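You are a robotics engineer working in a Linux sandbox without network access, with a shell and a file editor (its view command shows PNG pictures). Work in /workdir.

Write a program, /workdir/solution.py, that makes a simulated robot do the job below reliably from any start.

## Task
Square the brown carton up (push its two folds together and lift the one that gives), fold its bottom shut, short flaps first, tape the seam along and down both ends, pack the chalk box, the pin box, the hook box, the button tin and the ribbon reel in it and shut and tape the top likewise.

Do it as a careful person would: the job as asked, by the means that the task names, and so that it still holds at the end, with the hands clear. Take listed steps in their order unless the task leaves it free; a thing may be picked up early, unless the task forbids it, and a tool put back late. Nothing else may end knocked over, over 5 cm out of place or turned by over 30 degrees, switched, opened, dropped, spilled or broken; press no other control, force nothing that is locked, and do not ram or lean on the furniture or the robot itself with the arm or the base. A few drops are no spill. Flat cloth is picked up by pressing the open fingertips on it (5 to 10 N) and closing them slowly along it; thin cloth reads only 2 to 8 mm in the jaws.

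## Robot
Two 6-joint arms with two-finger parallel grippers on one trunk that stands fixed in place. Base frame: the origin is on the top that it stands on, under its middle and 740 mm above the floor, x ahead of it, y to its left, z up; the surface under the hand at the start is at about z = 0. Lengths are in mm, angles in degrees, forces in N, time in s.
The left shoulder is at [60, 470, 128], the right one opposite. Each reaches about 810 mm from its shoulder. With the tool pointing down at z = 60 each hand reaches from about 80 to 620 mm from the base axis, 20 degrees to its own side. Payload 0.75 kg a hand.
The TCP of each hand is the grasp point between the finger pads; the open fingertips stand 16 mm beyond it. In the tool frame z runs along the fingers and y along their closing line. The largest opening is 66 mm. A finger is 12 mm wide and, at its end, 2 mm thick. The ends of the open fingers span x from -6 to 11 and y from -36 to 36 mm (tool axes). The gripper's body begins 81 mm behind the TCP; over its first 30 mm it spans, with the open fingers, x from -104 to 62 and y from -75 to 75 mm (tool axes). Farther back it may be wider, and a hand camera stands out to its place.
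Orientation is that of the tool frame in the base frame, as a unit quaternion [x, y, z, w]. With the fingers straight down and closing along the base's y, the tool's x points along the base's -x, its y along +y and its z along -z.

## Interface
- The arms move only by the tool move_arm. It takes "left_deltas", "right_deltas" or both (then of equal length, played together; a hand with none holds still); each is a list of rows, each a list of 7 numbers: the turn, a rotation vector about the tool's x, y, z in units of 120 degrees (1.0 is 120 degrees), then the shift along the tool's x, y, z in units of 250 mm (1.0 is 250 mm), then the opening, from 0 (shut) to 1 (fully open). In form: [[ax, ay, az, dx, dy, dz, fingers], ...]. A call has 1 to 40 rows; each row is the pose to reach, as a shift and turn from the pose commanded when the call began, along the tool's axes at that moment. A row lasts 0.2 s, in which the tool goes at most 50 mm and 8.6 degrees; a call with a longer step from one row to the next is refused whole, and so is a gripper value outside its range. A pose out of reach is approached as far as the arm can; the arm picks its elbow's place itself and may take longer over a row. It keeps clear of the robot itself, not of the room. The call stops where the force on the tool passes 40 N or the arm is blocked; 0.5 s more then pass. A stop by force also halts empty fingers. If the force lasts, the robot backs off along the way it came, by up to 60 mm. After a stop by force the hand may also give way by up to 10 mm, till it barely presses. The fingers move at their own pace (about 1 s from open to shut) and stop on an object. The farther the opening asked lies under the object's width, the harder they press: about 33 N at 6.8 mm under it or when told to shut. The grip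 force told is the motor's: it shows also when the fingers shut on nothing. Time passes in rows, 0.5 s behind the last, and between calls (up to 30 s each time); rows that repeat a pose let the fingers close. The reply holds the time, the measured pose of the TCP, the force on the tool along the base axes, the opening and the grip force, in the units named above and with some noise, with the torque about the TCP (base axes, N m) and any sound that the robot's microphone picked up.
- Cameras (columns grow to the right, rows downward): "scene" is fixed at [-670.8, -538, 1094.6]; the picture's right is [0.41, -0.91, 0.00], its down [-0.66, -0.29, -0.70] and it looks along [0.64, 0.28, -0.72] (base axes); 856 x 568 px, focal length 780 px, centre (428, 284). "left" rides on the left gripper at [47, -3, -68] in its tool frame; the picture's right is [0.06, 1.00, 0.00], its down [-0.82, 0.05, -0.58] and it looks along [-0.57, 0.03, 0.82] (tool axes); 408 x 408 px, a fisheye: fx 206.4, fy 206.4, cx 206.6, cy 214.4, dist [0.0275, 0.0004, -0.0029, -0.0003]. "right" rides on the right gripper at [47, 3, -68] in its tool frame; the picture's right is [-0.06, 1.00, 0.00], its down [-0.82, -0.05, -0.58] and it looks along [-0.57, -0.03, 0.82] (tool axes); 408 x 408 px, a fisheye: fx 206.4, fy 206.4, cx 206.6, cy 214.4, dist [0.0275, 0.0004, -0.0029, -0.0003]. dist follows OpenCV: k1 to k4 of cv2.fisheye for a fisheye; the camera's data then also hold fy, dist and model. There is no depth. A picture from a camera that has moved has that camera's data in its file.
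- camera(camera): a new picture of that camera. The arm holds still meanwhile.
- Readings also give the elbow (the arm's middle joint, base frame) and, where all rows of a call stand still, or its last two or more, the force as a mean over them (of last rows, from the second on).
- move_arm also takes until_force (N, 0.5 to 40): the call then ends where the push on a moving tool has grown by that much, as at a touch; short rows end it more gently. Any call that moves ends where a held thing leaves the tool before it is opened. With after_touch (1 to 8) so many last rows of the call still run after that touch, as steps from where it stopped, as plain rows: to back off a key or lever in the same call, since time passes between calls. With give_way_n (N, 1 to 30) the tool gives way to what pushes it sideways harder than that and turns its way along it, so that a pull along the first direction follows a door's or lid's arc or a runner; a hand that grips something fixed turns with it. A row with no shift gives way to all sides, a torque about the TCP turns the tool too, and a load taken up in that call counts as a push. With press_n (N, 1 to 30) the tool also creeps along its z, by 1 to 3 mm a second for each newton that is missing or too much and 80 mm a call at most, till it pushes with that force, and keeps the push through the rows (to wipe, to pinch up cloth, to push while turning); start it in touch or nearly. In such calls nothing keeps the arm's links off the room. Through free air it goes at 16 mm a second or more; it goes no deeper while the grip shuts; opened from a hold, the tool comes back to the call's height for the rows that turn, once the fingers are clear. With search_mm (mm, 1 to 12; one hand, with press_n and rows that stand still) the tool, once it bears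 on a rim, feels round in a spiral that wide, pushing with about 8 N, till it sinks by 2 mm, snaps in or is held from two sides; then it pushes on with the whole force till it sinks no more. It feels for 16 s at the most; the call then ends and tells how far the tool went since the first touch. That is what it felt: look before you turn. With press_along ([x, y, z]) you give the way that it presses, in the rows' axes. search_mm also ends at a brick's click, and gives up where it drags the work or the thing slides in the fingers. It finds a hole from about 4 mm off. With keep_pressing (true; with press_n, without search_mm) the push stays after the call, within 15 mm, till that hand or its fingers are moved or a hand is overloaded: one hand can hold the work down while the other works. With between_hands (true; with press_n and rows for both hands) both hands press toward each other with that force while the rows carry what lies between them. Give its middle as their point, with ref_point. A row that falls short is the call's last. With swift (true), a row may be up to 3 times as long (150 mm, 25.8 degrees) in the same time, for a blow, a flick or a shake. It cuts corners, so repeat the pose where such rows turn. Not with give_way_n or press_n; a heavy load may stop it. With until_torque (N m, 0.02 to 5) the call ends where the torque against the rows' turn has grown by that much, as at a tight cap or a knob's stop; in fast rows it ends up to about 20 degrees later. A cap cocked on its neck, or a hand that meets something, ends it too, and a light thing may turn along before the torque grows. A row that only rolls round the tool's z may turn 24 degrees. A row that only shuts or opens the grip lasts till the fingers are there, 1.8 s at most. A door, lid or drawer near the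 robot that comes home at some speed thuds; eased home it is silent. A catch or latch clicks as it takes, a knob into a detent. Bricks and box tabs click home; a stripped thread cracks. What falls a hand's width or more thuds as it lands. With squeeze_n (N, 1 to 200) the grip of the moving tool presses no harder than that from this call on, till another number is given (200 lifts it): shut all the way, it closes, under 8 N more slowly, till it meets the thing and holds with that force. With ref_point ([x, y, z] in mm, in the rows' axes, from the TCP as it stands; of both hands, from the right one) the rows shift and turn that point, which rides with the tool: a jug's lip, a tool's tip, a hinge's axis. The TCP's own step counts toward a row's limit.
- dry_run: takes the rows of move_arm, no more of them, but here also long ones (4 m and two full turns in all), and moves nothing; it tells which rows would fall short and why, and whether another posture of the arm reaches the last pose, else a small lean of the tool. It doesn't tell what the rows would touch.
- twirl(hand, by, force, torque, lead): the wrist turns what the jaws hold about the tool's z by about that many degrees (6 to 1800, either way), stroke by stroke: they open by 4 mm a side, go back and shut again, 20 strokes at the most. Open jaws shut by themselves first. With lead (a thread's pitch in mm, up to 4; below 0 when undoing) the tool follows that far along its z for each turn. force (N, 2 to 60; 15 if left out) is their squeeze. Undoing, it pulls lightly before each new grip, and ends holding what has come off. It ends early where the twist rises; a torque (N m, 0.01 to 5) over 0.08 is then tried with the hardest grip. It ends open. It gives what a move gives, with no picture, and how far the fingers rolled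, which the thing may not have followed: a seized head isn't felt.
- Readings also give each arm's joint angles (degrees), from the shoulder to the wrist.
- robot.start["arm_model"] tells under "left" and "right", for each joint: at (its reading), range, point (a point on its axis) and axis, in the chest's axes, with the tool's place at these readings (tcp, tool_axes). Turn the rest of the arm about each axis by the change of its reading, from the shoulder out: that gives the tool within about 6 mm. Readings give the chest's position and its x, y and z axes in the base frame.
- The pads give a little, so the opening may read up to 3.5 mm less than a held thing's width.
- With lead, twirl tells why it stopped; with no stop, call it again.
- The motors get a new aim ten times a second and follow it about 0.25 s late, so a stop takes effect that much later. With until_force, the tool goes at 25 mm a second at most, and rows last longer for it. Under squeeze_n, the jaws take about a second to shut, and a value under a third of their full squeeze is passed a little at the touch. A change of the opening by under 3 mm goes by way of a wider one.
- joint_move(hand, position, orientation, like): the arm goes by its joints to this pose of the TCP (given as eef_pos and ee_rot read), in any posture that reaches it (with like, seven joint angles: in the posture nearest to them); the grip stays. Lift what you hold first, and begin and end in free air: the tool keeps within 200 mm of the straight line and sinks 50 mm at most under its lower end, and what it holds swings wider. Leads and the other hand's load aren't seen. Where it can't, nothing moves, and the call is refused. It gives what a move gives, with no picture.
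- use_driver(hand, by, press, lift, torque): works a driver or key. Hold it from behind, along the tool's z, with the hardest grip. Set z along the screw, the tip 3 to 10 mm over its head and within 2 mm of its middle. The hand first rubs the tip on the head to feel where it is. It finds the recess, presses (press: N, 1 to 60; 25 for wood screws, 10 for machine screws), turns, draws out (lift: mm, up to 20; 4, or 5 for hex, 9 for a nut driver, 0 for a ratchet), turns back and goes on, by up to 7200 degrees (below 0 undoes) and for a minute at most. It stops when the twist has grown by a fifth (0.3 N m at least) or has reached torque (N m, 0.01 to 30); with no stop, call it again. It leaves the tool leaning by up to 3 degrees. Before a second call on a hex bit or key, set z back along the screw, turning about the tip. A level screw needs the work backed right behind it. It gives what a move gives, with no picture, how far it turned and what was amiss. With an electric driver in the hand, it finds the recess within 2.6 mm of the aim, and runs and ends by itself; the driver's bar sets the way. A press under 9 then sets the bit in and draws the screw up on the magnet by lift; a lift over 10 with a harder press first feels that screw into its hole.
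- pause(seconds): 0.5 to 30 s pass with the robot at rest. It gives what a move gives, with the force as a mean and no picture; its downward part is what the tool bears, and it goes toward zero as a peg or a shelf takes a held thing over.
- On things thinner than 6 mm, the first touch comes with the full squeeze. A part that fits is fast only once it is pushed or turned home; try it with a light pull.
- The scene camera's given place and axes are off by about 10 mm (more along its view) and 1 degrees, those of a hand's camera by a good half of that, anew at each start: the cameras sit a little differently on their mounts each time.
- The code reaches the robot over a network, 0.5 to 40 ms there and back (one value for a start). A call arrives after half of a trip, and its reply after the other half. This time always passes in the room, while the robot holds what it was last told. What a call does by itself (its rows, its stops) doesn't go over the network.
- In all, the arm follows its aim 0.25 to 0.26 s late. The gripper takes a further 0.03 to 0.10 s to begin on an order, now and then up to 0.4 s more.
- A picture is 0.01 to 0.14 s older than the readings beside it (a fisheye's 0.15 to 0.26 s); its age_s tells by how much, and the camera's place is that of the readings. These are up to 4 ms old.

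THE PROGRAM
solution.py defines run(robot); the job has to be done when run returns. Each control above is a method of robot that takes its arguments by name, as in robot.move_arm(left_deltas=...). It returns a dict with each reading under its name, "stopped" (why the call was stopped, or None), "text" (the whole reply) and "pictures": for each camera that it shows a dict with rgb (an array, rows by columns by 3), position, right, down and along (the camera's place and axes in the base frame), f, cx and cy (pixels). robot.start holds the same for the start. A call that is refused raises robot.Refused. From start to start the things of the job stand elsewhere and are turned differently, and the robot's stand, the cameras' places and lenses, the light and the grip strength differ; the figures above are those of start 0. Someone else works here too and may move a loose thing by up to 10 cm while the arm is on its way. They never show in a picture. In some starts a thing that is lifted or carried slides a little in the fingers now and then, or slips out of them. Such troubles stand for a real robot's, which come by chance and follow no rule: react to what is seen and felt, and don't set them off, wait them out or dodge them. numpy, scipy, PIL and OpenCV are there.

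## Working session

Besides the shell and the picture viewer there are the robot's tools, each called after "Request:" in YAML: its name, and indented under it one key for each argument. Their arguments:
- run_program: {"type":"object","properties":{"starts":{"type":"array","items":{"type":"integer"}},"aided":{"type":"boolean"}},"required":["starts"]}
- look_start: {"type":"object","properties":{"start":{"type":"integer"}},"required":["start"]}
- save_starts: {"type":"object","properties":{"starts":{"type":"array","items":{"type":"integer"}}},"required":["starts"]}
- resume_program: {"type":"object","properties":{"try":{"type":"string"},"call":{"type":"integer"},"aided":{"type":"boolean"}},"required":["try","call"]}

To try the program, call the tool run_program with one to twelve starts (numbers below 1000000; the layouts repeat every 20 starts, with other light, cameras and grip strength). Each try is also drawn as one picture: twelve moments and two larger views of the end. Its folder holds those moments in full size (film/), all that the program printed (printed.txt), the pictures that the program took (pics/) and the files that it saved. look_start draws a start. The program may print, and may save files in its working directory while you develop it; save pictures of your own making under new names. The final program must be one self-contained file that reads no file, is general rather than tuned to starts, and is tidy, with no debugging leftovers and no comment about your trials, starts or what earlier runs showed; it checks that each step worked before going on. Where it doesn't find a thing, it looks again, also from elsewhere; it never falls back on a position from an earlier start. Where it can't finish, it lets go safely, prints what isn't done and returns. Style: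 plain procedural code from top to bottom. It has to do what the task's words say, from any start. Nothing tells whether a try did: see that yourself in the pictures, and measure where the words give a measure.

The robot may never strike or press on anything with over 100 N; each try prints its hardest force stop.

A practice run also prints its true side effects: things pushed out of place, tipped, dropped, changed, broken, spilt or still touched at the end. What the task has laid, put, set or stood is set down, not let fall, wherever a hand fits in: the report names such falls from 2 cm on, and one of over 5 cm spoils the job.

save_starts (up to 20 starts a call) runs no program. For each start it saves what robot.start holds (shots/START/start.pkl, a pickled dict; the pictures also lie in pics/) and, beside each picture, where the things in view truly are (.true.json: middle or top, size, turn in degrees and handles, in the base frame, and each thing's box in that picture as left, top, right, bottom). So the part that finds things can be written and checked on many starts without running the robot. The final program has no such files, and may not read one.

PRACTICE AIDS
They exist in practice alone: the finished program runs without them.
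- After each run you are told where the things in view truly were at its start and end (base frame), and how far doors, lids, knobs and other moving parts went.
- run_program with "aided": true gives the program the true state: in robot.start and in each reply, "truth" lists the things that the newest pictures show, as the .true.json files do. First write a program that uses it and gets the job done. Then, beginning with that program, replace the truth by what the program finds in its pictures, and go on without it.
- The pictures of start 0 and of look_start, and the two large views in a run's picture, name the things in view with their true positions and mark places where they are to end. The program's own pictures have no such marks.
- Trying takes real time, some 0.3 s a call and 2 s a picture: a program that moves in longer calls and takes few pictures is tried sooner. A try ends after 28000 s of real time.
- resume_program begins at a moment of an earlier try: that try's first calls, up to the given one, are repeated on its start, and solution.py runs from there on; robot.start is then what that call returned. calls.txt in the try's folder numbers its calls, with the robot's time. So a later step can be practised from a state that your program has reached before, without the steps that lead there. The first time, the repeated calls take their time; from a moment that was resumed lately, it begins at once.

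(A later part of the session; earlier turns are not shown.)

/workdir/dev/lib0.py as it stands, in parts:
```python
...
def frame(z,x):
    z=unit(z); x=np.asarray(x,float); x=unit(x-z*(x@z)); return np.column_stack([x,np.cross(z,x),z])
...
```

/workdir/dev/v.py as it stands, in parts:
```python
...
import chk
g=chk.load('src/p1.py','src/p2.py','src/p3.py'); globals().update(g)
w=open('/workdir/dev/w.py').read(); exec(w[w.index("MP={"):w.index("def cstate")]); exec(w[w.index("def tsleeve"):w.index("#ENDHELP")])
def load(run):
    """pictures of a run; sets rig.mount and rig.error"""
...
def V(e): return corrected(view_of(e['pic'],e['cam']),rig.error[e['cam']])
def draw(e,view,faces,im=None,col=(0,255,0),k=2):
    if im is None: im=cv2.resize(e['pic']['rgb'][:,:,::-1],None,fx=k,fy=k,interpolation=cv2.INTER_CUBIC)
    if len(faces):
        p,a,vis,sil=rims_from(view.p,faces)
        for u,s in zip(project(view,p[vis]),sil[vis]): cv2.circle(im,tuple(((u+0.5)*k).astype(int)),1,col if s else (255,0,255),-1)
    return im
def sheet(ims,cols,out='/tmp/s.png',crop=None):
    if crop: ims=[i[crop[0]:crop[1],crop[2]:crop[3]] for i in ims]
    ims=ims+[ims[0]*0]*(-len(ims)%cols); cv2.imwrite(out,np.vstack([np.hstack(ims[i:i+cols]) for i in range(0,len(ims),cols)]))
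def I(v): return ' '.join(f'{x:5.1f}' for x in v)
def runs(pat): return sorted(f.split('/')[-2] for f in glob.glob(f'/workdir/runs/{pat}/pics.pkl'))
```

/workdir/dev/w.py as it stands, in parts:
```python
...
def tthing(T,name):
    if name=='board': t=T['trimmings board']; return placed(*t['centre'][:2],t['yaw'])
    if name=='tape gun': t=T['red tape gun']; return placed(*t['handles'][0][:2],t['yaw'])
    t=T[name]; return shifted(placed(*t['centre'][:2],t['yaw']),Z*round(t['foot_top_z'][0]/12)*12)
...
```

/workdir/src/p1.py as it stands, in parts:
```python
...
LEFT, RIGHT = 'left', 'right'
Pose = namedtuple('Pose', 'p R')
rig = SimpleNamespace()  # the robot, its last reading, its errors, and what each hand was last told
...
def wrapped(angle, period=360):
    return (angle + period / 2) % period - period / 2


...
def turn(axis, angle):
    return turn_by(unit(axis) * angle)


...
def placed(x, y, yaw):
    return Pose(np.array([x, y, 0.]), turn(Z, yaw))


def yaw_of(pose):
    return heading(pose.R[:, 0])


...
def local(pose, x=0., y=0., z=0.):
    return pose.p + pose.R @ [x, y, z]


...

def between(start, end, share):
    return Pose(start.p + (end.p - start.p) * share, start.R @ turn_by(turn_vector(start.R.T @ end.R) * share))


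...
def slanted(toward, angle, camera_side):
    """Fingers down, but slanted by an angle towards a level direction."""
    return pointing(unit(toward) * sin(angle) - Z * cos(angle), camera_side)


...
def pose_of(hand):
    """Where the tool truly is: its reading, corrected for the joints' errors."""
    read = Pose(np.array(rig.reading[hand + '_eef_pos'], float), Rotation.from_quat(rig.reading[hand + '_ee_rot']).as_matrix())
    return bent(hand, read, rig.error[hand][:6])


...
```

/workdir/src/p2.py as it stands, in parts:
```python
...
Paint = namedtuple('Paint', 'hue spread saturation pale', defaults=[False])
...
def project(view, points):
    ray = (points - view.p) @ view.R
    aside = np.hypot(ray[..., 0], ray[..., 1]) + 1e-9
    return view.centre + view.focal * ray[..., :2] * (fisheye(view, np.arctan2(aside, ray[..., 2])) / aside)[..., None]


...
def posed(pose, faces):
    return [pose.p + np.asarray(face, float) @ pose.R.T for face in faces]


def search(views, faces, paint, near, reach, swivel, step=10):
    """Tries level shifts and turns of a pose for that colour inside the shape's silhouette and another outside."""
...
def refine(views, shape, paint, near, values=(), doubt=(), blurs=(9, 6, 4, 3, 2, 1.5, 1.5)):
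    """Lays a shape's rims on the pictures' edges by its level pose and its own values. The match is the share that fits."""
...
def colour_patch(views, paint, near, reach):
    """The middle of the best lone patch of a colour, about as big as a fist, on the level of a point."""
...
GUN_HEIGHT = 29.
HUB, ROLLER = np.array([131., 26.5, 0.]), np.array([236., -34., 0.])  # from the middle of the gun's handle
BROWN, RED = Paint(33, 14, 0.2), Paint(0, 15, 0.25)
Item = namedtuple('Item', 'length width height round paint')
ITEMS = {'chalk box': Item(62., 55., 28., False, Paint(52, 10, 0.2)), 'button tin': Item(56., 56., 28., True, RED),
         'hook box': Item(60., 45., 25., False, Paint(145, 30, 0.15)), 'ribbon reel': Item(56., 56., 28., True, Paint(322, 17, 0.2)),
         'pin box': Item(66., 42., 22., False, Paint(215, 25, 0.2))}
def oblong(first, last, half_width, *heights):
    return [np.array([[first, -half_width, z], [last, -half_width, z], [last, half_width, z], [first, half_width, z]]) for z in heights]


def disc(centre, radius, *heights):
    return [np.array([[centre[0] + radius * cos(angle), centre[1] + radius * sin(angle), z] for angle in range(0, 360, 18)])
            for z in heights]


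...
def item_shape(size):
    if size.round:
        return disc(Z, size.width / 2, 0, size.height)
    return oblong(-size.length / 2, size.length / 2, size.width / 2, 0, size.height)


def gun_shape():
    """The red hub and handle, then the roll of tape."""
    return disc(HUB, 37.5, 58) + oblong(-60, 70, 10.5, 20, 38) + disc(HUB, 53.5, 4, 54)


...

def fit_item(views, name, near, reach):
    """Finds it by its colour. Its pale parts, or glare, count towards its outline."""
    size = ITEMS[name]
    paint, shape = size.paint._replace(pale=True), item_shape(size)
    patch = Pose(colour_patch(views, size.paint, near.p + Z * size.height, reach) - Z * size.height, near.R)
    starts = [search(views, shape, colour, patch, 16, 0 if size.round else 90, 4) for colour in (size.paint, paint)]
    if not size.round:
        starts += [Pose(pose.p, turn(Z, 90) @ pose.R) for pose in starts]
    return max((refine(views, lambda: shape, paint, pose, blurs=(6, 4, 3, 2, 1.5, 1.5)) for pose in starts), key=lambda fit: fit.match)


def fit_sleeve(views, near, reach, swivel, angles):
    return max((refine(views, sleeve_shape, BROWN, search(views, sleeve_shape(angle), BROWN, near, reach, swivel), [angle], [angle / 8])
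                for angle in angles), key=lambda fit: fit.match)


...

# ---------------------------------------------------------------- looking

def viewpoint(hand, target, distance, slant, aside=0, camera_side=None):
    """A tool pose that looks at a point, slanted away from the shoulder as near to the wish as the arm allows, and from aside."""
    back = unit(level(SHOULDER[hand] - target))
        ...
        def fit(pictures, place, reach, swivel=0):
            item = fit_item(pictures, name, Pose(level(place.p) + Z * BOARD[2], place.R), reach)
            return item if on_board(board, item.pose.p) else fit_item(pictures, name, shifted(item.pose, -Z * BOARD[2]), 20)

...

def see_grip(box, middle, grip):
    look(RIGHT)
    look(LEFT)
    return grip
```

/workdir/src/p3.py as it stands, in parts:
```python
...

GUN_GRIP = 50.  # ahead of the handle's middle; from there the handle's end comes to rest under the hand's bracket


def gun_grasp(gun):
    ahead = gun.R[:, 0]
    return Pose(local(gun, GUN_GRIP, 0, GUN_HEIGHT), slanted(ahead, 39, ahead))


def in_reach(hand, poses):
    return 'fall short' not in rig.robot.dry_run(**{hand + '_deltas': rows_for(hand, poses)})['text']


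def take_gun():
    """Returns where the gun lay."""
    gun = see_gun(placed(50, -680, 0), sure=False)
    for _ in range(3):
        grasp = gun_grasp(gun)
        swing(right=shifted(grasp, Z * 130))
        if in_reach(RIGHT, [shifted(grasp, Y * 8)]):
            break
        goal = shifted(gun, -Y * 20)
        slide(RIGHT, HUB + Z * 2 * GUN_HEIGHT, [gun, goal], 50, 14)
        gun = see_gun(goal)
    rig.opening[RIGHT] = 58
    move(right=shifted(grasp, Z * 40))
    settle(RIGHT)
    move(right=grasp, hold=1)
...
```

```bash
cd /workdir && cat > /tmp/a2.py <<'E'
import sys; sys.path.insert(0,'/workdir/dev')
from v import *
ims=[]
for run in runs('057*'):
    E=load(run); L=[e for e in E if 'see_goods' in e['label']]
    for i in range(0,len(L)-1,2):
        if L[i+1]['n']-L[i]['n']>2: continue
        vs=[V(L[i]),V(L[i+1])]; T={**L[i]['truth'],**L[i+1]['truth']}
        n='chalk box'
        if 'trimmings board' not in T or n not in T: continue
        B=tthing(T,'board'); P=tthing(T,n); f=fit_item(vs,n,Pose(B.p+Z*12,B.R),240)
        if np.linalg.norm((f.pose.p-P.p)[:2])>8 or abs(wrapped(yaw_of(f.pose)-yaw_of(P),180))>6:
            print(run,L[i]['n'],I(f.pose.p-P.p),f.match)
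            for e,v in zip(L[i:i+2],vs):
                im=draw(e,v,posed(f.pose,item_shape(ITEMS[n])),k=3); c=project(v,P.p[None]+Z*20)[0]*3; x,y=np.clip(c.astype(int),150,1224-150)
                ims.append(im[y-150:y+150,x-150:x+150])
sheet(ims,4)
E
python3 /tmp/a2.py
```

```text
057_start0 37   5.1 -15.2   0.0 0.5473066215186285
057_start0 41   4.7 -14.1   0.0 0.4988871274809059
057_start0 64  11.6 -20.8   0.0 0.4325850684966548
057_start0 68 -10.4 -16.5   0.0 0.34906220192294307
057_start5 33   3.7 -13.5   0.0 0.433428308850385
057_start5 37   3.1 -15.3   0.0 0.45512837651295807
057_start5 41   4.1  -5.0   0.0 0.4581968301897095
057_start5 61   6.3  -5.6   0.0 0.5063341977489559
```

View /tmp/s.png

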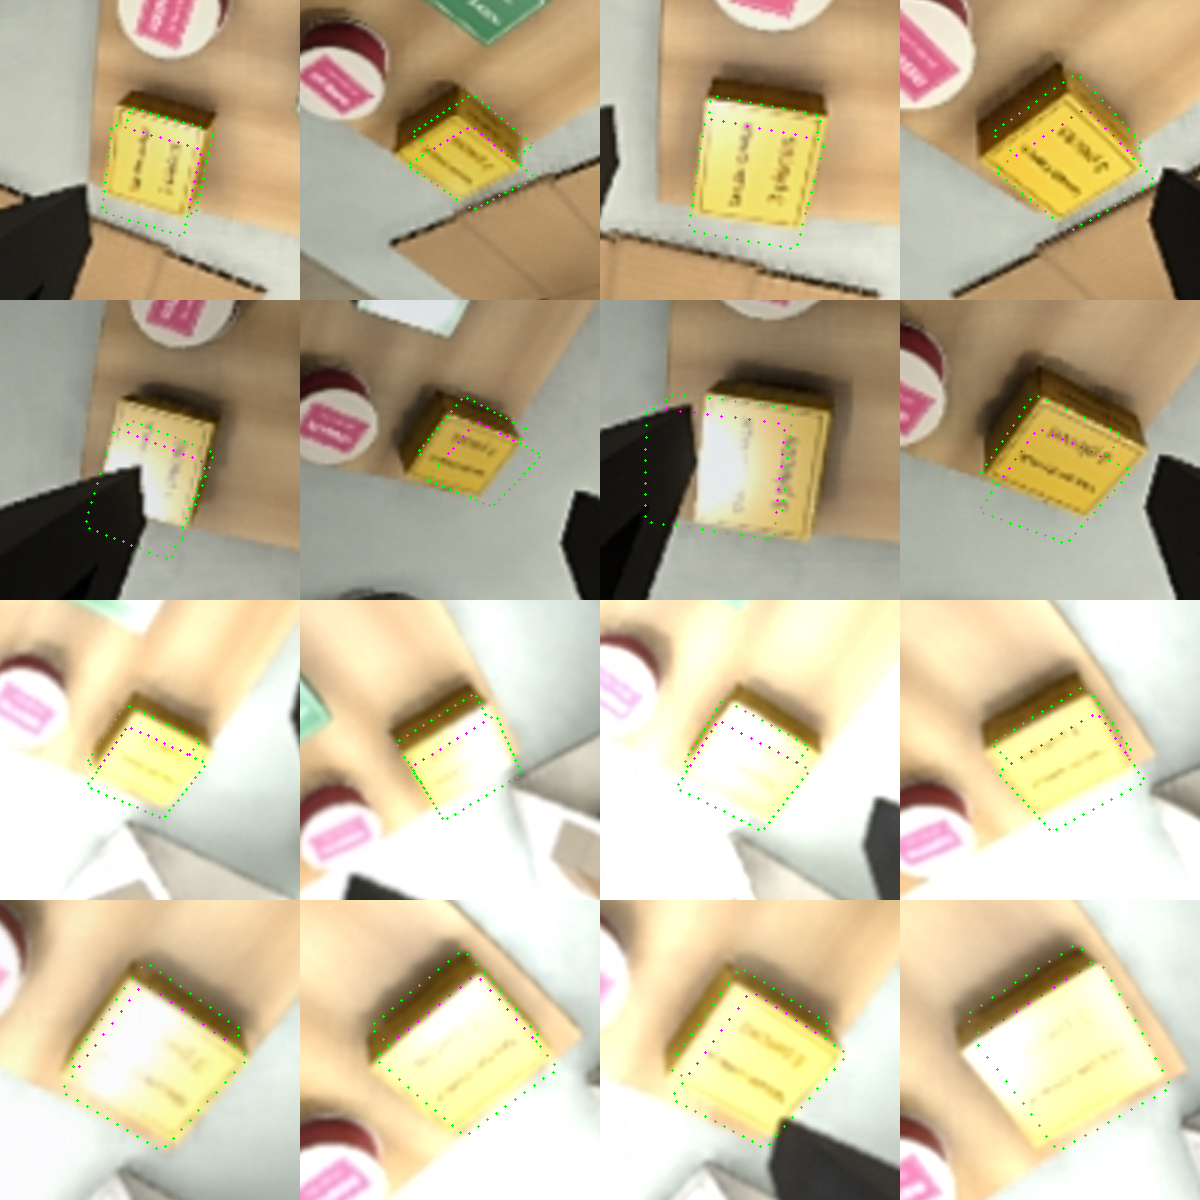

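```bash
cd /workdir && python3 - <<'E'
s=open('src/p2.py').read()
old=s[s.index("def fit_item("):s.index("def fit_sleeve(")]
new='''def fit_item(views, name, near, reach):
    """Finds it by the colour of its top, as its sides may lie in shade."""
    size = ITEMS[name]
    shape, colour = item_shape(size), size.paint._replace(pale=False)
    starts = [Pose(colour_patch(views, colour, near.p + Z * size.height, reach) - Z * size.height, near.R)]
    if not size.round:
        pose = search(views, shape[1:], colour, starts[0], 16, 90, 4)
        starts = [pose, Pose(pose.p, turn(Z, 90) @ pose.R)]
    return max((refine(views, lambda: shape, size.paint, pose, blurs=BL) for pose in starts), key=lambda fit: fit.match)


'''
s=s.replace(old,new).replace("Paint(322, 17, 0.2))","Paint(322, 17, 0.2, pale=True))")
open('src/p2.py','w').write(s)
E
cat > /tmp/a.py <<'E'
import sys; sys.path.insert(0,'/workdir/dev')
from v import *
from multiprocessing import Pool
def job(a):
    run,var=a; g['BL']=var; out=[]
    E=load(run); L=[e for e in E if 'see_goods' in e['label']]
    for i in range(0,len(L)-1,2):
        if L[i+1]['n']-L[i]['n']>2: continue
        vs=[V(L[i]),V(L[i+1])]; T={**L[i]['truth'],**L[i+1]['truth']}
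        if 'trimmings board' not in T: continue
        B=tthing(T,'board')
        for n,sz in ITEMS.items():
            if n not in T: continue
            P=tthing(T,n); f=fit_item(vs,n,Pose(B.p+Z*12,B.R),240)
            out.append((run,n,np.linalg.norm((f.pose.p-P.p)[:2]),0 if sz.round else abs(wrapped(yaw_of(f.pose)-yaw_of(P),180)),f.match))
    return out
R=runs('057*')
with Pool(2) as p:
    for var in ((4,3,3,2,1.5,1.5),(5,4,3,2,1.5,1.5)):
        O=sum(p.map(job,[(r,var) for r in R]),[])
        print(var)
        for n in ITEMS:
            o=np.array([x[2:] for x in O if x[1]==n]); ok=(o[:,0]<9)&(o[:,1]<6)
            print(n,len(o),'ok',ok.sum(),'m ok',np.round(np.percentile(o[ok,2],[0,10,50]),2),'err',o[ok,0].mean().round(1),'bad',[(int(a),int(b),round(c,2)) for a,b,c in o[~ok].tolist()])
E
export OMP_NUM_THREADS=1 OPENBLAS_NUM_THREADS=1; time python3 /tmp/a.py
```

```text
(4, 3, 3, 2, 1.5, 1.5)
chalk box 21 ok 21 m ok [0.7 0.7 0.8] err 4.2 bad []
button tin 21 ok 20 m ok [0.6 0.6 0.7] err 5.2 bad [(9, 0, 0.52)]
hook box 21 ok 21 m ok [0.6 0.8 0.8] err 4.9 bad []
ribbon reel 21 ok 21 m ok [0.5 0.5 0.7] err 4.5 bad []
pin box 21 ok 19 m ok [0.6 0.7 0.9] err 4.8 bad [(14, 0, 0.65), (18, 89, 0.52)]
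(5, 4, 3, 2, 1.5, 1.5)
chalk box 21 ok 21 m ok [0.7 0.7 0.8] err 4.2 bad []
button tin 21 ok 20 m ok [0.6 0.6 0.7] err 5.2 bad [(9, 0, 0.51)]
hook box 21 ok 21 m ok [0.6 0.8 0.8] err 4.9 bad []
ribbon reel 21 ok 21 m ok [0.5 0.5 0.7] err 4.5 bad []
pin box 21 ok 19 m ok [0.6 0.7 0.9] err 4.8 bad [(14, 0, 0.65), (18, 89, 0.5)]
real	0m52.131s
user	1m33.902s
sys	0m0.913s
```

```bash
cd /workdir && python3 - <<'E'
s=open('src/p2.py').read()
old=s[s.index("def fit_item("):s.index("def fit_sleeve(")]
new='''def fit_item(views, name, near, reach):
    """Finds it by its colour, which its sides may lack in the shade."""
    size = ITEMS[name]
    shape, colour = item_shape(size), size.paint._replace(pale=False)
    starts = [Pose(colour_patch(views, colour, near.p + Z * size.height, reach) - Z * size.height, near.R)]
    if not size.round:
        found = [search(views, faces, colour, starts[0], 16, 90, 4) for faces in (shape, shape[1:])]
        starts = [Pose(pose.p, turn(Z, angle) @ pose.R) for pose in found for angle in (0, 90)]
    return max((refine(views, lambda: shape, size.paint, pose, blurs=(5, 4, 3, 2, 1.5, 1.5)) for pose in starts), key=lambda fit: fit.match)


'''
s=s.replace(old,new)
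open('src/p2.py','w').write(s)
E
sed -i 's/for var in .*:$/for var in (0,):/' /tmp/a.py; export OMP_NUM_THREADS=1 OPENBLAS_NUM_THREADS=1; time python3 /tmp/a.py
cat > /tmp/a2.py <<'E'
import sys; sys.path.insert(0,'/workdir/dev')
from v import *
ims=[]
for run in ('057_start0','057_start11'):
    E=load(run); L=[e for e in E if 'see_grip' in e['label']]
    for e in L[:2]: ims.append(draw(e,V(e),[],k=1.5))
    print([e['n'] for e in L])
sheet(ims,2)
E
python3 /tmp/a2.py
```

```text
0
chalk box 21 ok 21 m ok [0.7 0.7 0.8] err 4.2 bad []
button tin 21 ok 20 m ok [0.6 0.6 0.7] err 5.2 bad [(9, 0, 0.51)]
hook box 21 ok 21 m ok [0.6 0.8 0.8] err 4.9 bad []
ribbon reel 21 ok 21 m ok [0.5 0.5 0.7] err 4.5 bad []
pin box 21 ok 21 m ok [0.6 0.7 0.9] err 4.9 bad []
[289, 290]
[216, 217]
real	0m39.876s
user	1m14.628s
sys	0m0.639s
```

View /tmp/s.png

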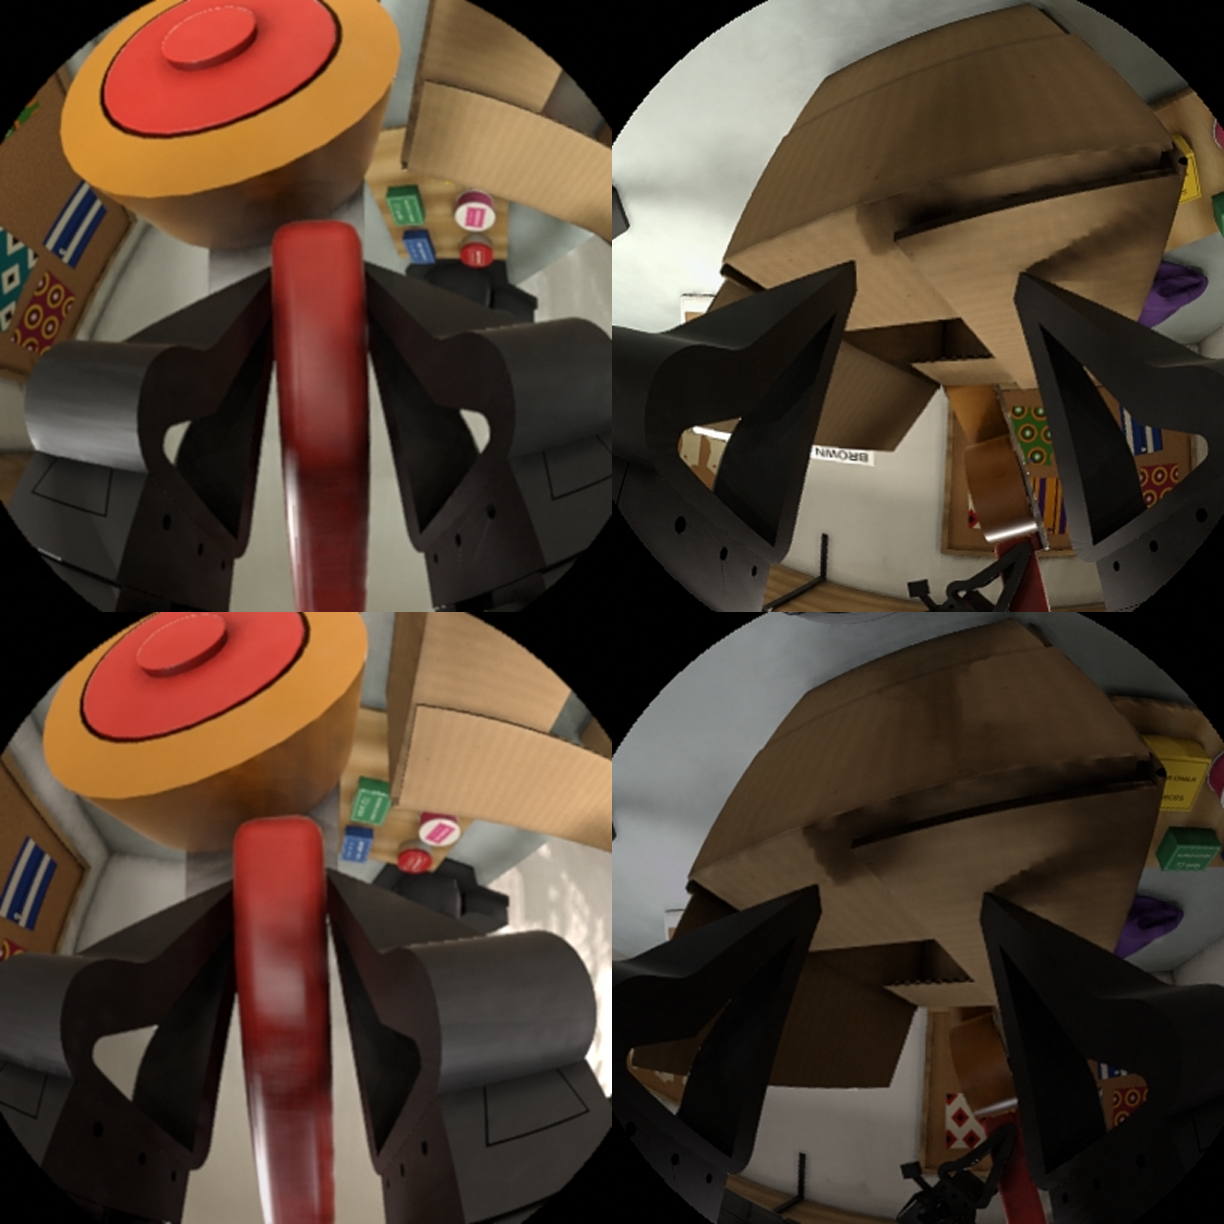

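```bash
cd /workdir && python3 - <<'E'
s=open('src/p2.py').read()
s=s[:s.index("def see_grip(")].rstrip()+'\n'
s=s.replace('''

# ---------------------------------------------------------------- looking
''','''

def gun_grasp(gun):
    ahead = gun.R[:, 0]
    return Pose(local(gun, GUN_GRIP, 0, GUN_HEIGHT), slanted(ahead, 39, ahead))


def fit_grip(view, tool):
    """The held gun's pose in the tool's frame. It may have drooped round the fingertips, or slid between them."""
    lying = placed(0, 0, 0)
    grasp = gun_grasp(lying)

    def drooped(angle, rise):
        return Pose(grasp.p + Z * rise - turn(Y, angle) @ grasp.p, turn(Y, angle))

    view = view._replace(**chained(grasp, inverse(tool), view)._asdict())
    best = max((refine([view], lambda *own: posed(drooped(*own), gun_shape()), GUN_COLOURS, lying, [angle, 0], [8, 4],
                       (20, 14, 9, 6, 4, 3, 2, 2)) for angle in (0, 7, 14)), key=lambda fit: fit.match)
    return best._replace(pose=chained(inverse(grasp), best.pose, drooped(*best.values)))


# ---------------------------------------------------------------- looking
''')
s=s.replace('''HUB, ROLLER =''','''GUN_GRIP = 50.  # ahead of the handle's middle; a drooping gun then comes to rest with its handle under the hand's bracket
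HUB, ROLLER =''')
s=s.replace("BROWN, RED = Paint(33, 14, 0.2), Paint(0, 15, 0.25)","BROWN, RED, GUN_COLOURS = Paint(33, 14, 0.2), Paint(0, 15, 0.25), Paint(18, 30, 0.6)")
open('src/p2.py','w').write(s)
s=open('src/p3.py').read()
s=s[:s.index("GUN_GRIP = 50.")]+s[s.index("def in_reach("):]
open('src/p3.py','w').write(s)
s=open('src/p1.py').read()
s=s.replace('''def between(start''','''def chained(first, *others):
    """Each pose taken in the frame of the one before."""
    for pose in others:
        first = Pose(local(first, *pose.p), first.R @ pose.R)
    return first


def inverse(pose):
    return Pose(-pose.R.T @ pose.p, pose.R.T)


def between(start''')
open('src/p1.py','w').write(s)
E
cat > /tmp/a2.py <<'E'
import sys; sys.path.insert(0,'/workdir/dev')
from v import *
ims=[]
for run in ('057_start0','057_start11'):
    E=load(run); e=[e for e in E if 'see_grip' in e['label']][0]
    rig.reading=e['read']; tool=pose_of(RIGHT); v=V(e); f=fit_grip(v,tool); G=chained(tool,f.pose)
    t=e['truth']['red tape gun']
    print(f.values,f.match,'roller in tool',I(local(f.pose,*ROLLER+Z*29)),'handle',I(local(G,0,0,29)),t['handles'][0],'centre',I(local(G,94,17,29)),t['centre'], 'true in gun',I(G.R.T@(np.array(t['handles'][0])-G.p)),I(G.R.T@(np.array(t['centre'])-G.p)))
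    ims.append(draw(e,v,posed(G,gun_shape()),k=2))
sheet(ims,2)
E
python3 /tmp/a2.py
```

```text
[-1.4  2.1] 0.3020833333333333 roller in tool 148.9  35.3 112.2 handle 318.0  85.2 371.3 [314.0, 86.0, 373.0] centre 367.0  64.2 292.0 [363.0, 66.0, 294.0] true in gun  -3.2  -3.0  28.4  90.4  14.2  27.6
[-1.2  2.8] 0.4838709677419355 roller in tool 148.6  33.8 111.8 handle 322.7  87.4 339.0 [323.0, 89.0, 332.0] centre 361.1  67.4 253.9 [360.0, 67.0, 247.0] true in gun   6.3  -0.6  25.5 100.3  14.7  27.1
```

View /tmp/s.png

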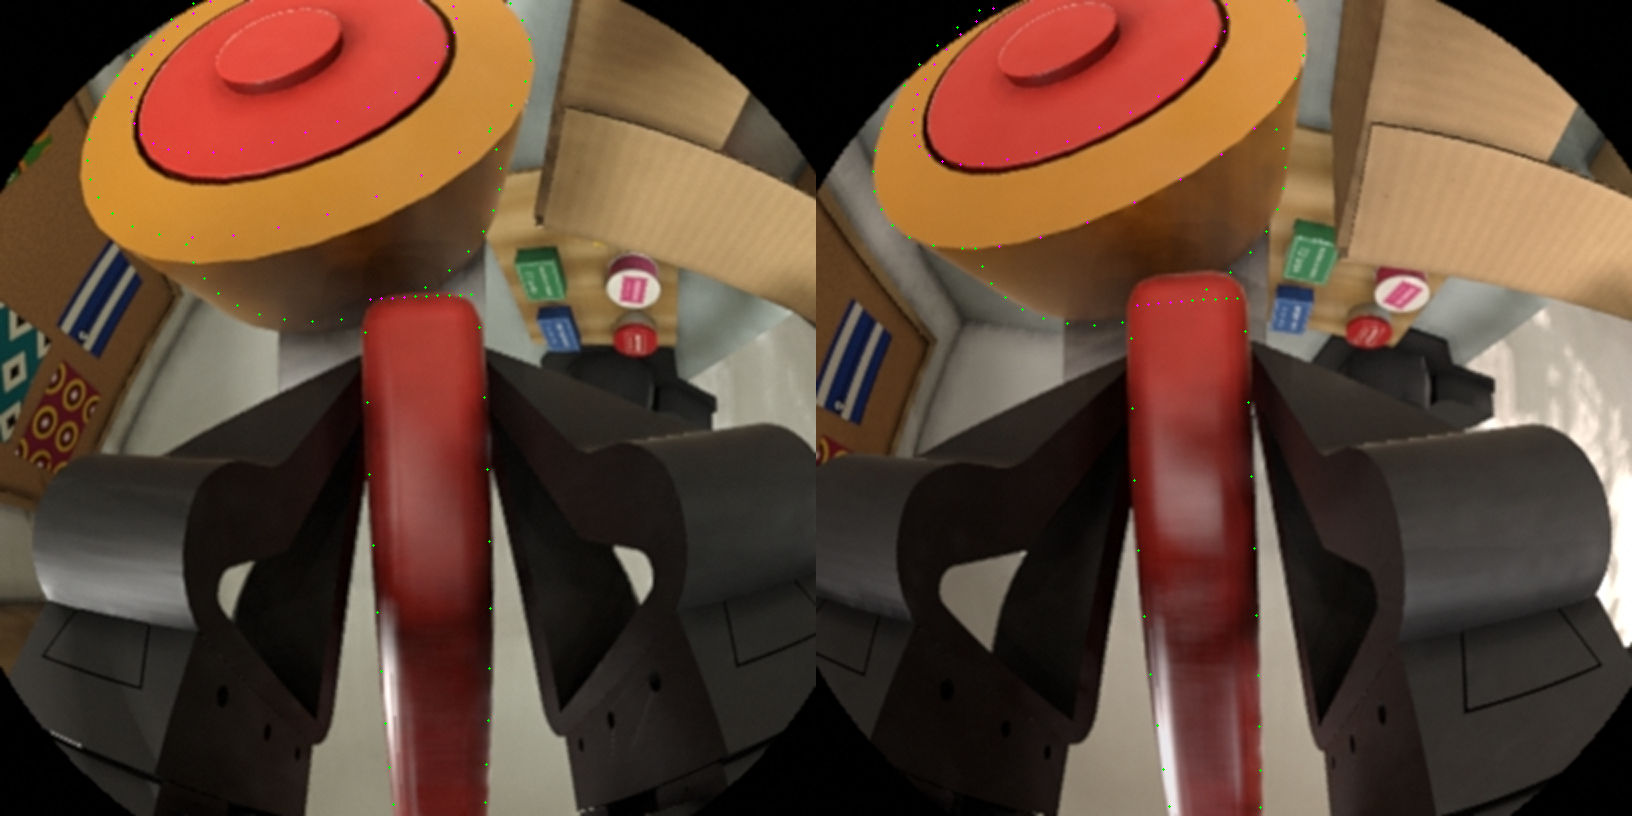

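```bash
cd /workdir && cat > /tmp/a2.py <<'E'
import sys; sys.path.insert(0,'/workdir/dev')
from v import *
ims=[]
lying=placed(0,0,0); grasp=gun_grasp(lying)
def drooped(angle, rise): return Pose(grasp.p + Z * rise - turn(Y, angle) @ grasp.p, turn(Y, angle))
for run in ('057_start0','057_start11'):
    E=load(run); e=[e for e in E if 'see_grip' in e['label']][0]
    rig.reading=e['read']; tool=pose_of(RIGHT); v0=V(e)
    v = v0._replace(**chained(grasp, inverse(tool), v0)._asdict())
    def sh(a,r,hr,hz,bz,br,low): return posed(drooped(a,r),disc(HUB,hr,hz)+disc(HUB,br,bz)+disc(HUB,53.5,low,54)+oblong(-60,100,11.3,38))
    F=[refine([v],sh,GUN_COLOURS,placed(x,0,0),[a,0,37.5,54.5,58,15,4],[8,4,0.5,0.5,1,1,1],(20,14,9,6,4,3,2,2)) for a in (0,5,10) for x in (-8,0)]
    for f in F: print(I(f.pose.p),I([yaw_of(f.pose)]),I(f.values),round(f.match,2))
    f=max(F,key=lambda f:f.match); P=chained(inverse(grasp),f.pose,drooped(*f.values[:2])); G=chained(tool,P)
    t=e['truth']['red tape gun']
    print('roller in tool',I(local(P,*ROLLER+Z*29)),'true in gun',I(G.R.T@(np.array(t['handles'][0])-G.p)),I(G.R.T@(np.array(t['centre'])-G.p)))
    ims.append(draw(e,v,posed(f.pose,sh(*f.values)),k=2)[:500])
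sheet(ims,2)
E
python3 /tmp/a2.py
```

```text
 -3.4   0.6   0.0  -0.3  -2.3   0.8  37.3  54.3  56.8  16.2   4.1 0.72
 -3.4   0.6   0.0  -0.3  -2.3   0.7  37.3  54.3  56.8  16.3   4.0 0.7
 -3.3   0.6   0.0  -0.3  -2.4   0.6  37.3  54.3  56.8  16.3   4.1 0.7
 -3.4   0.6   0.0  -0.3  -2.3   0.7  37.3  54.3  56.9  16.2   4.1 0.71
 -3.4   0.6   0.0  -0.3  -2.3   0.7  37.3  54.3  56.9  16.2   4.1 0.72
 -3.4   0.5   0.0  -0.3  -2.4   0.7  37.3  54.3  56.8  16.3   4.1 0.72
roller in tool 146.9  34.7 108.2 true in gun   1.0  -3.3  30.5  94.5  13.8  28.1
  0.8   0.7   0.0  -0.2  -2.3   1.5  37.3  54.2  58.0  14.2   4.0 0.81
  0.8   0.7   0.0  -0.2  -2.3   1.5  37.3  54.3  58.0  14.2   4.1 0.82
  0.8   0.7   0.0  -0.2  -2.3   1.5  37.3  54.2  58.0  14.2   4.0 0.82
  0.8   0.7   0.0  -0.2  -2.3   1.5  37.3  54.2  58.0  14.2   4.0 0.81
 -2.9   0.9   0.0  -0.3   2.3  -3.0  37.5  54.6  57.7  14.5   4.0 0.16
  0.9   0.7   0.0  -0.2  -2.4   1.4  37.3  54.2  58.0  14.2   4.1 0.81
roller in tool 150.7  34.3 110.2 true in gun   5.4  -1.1  27.7  99.4  14.6  27.4
```

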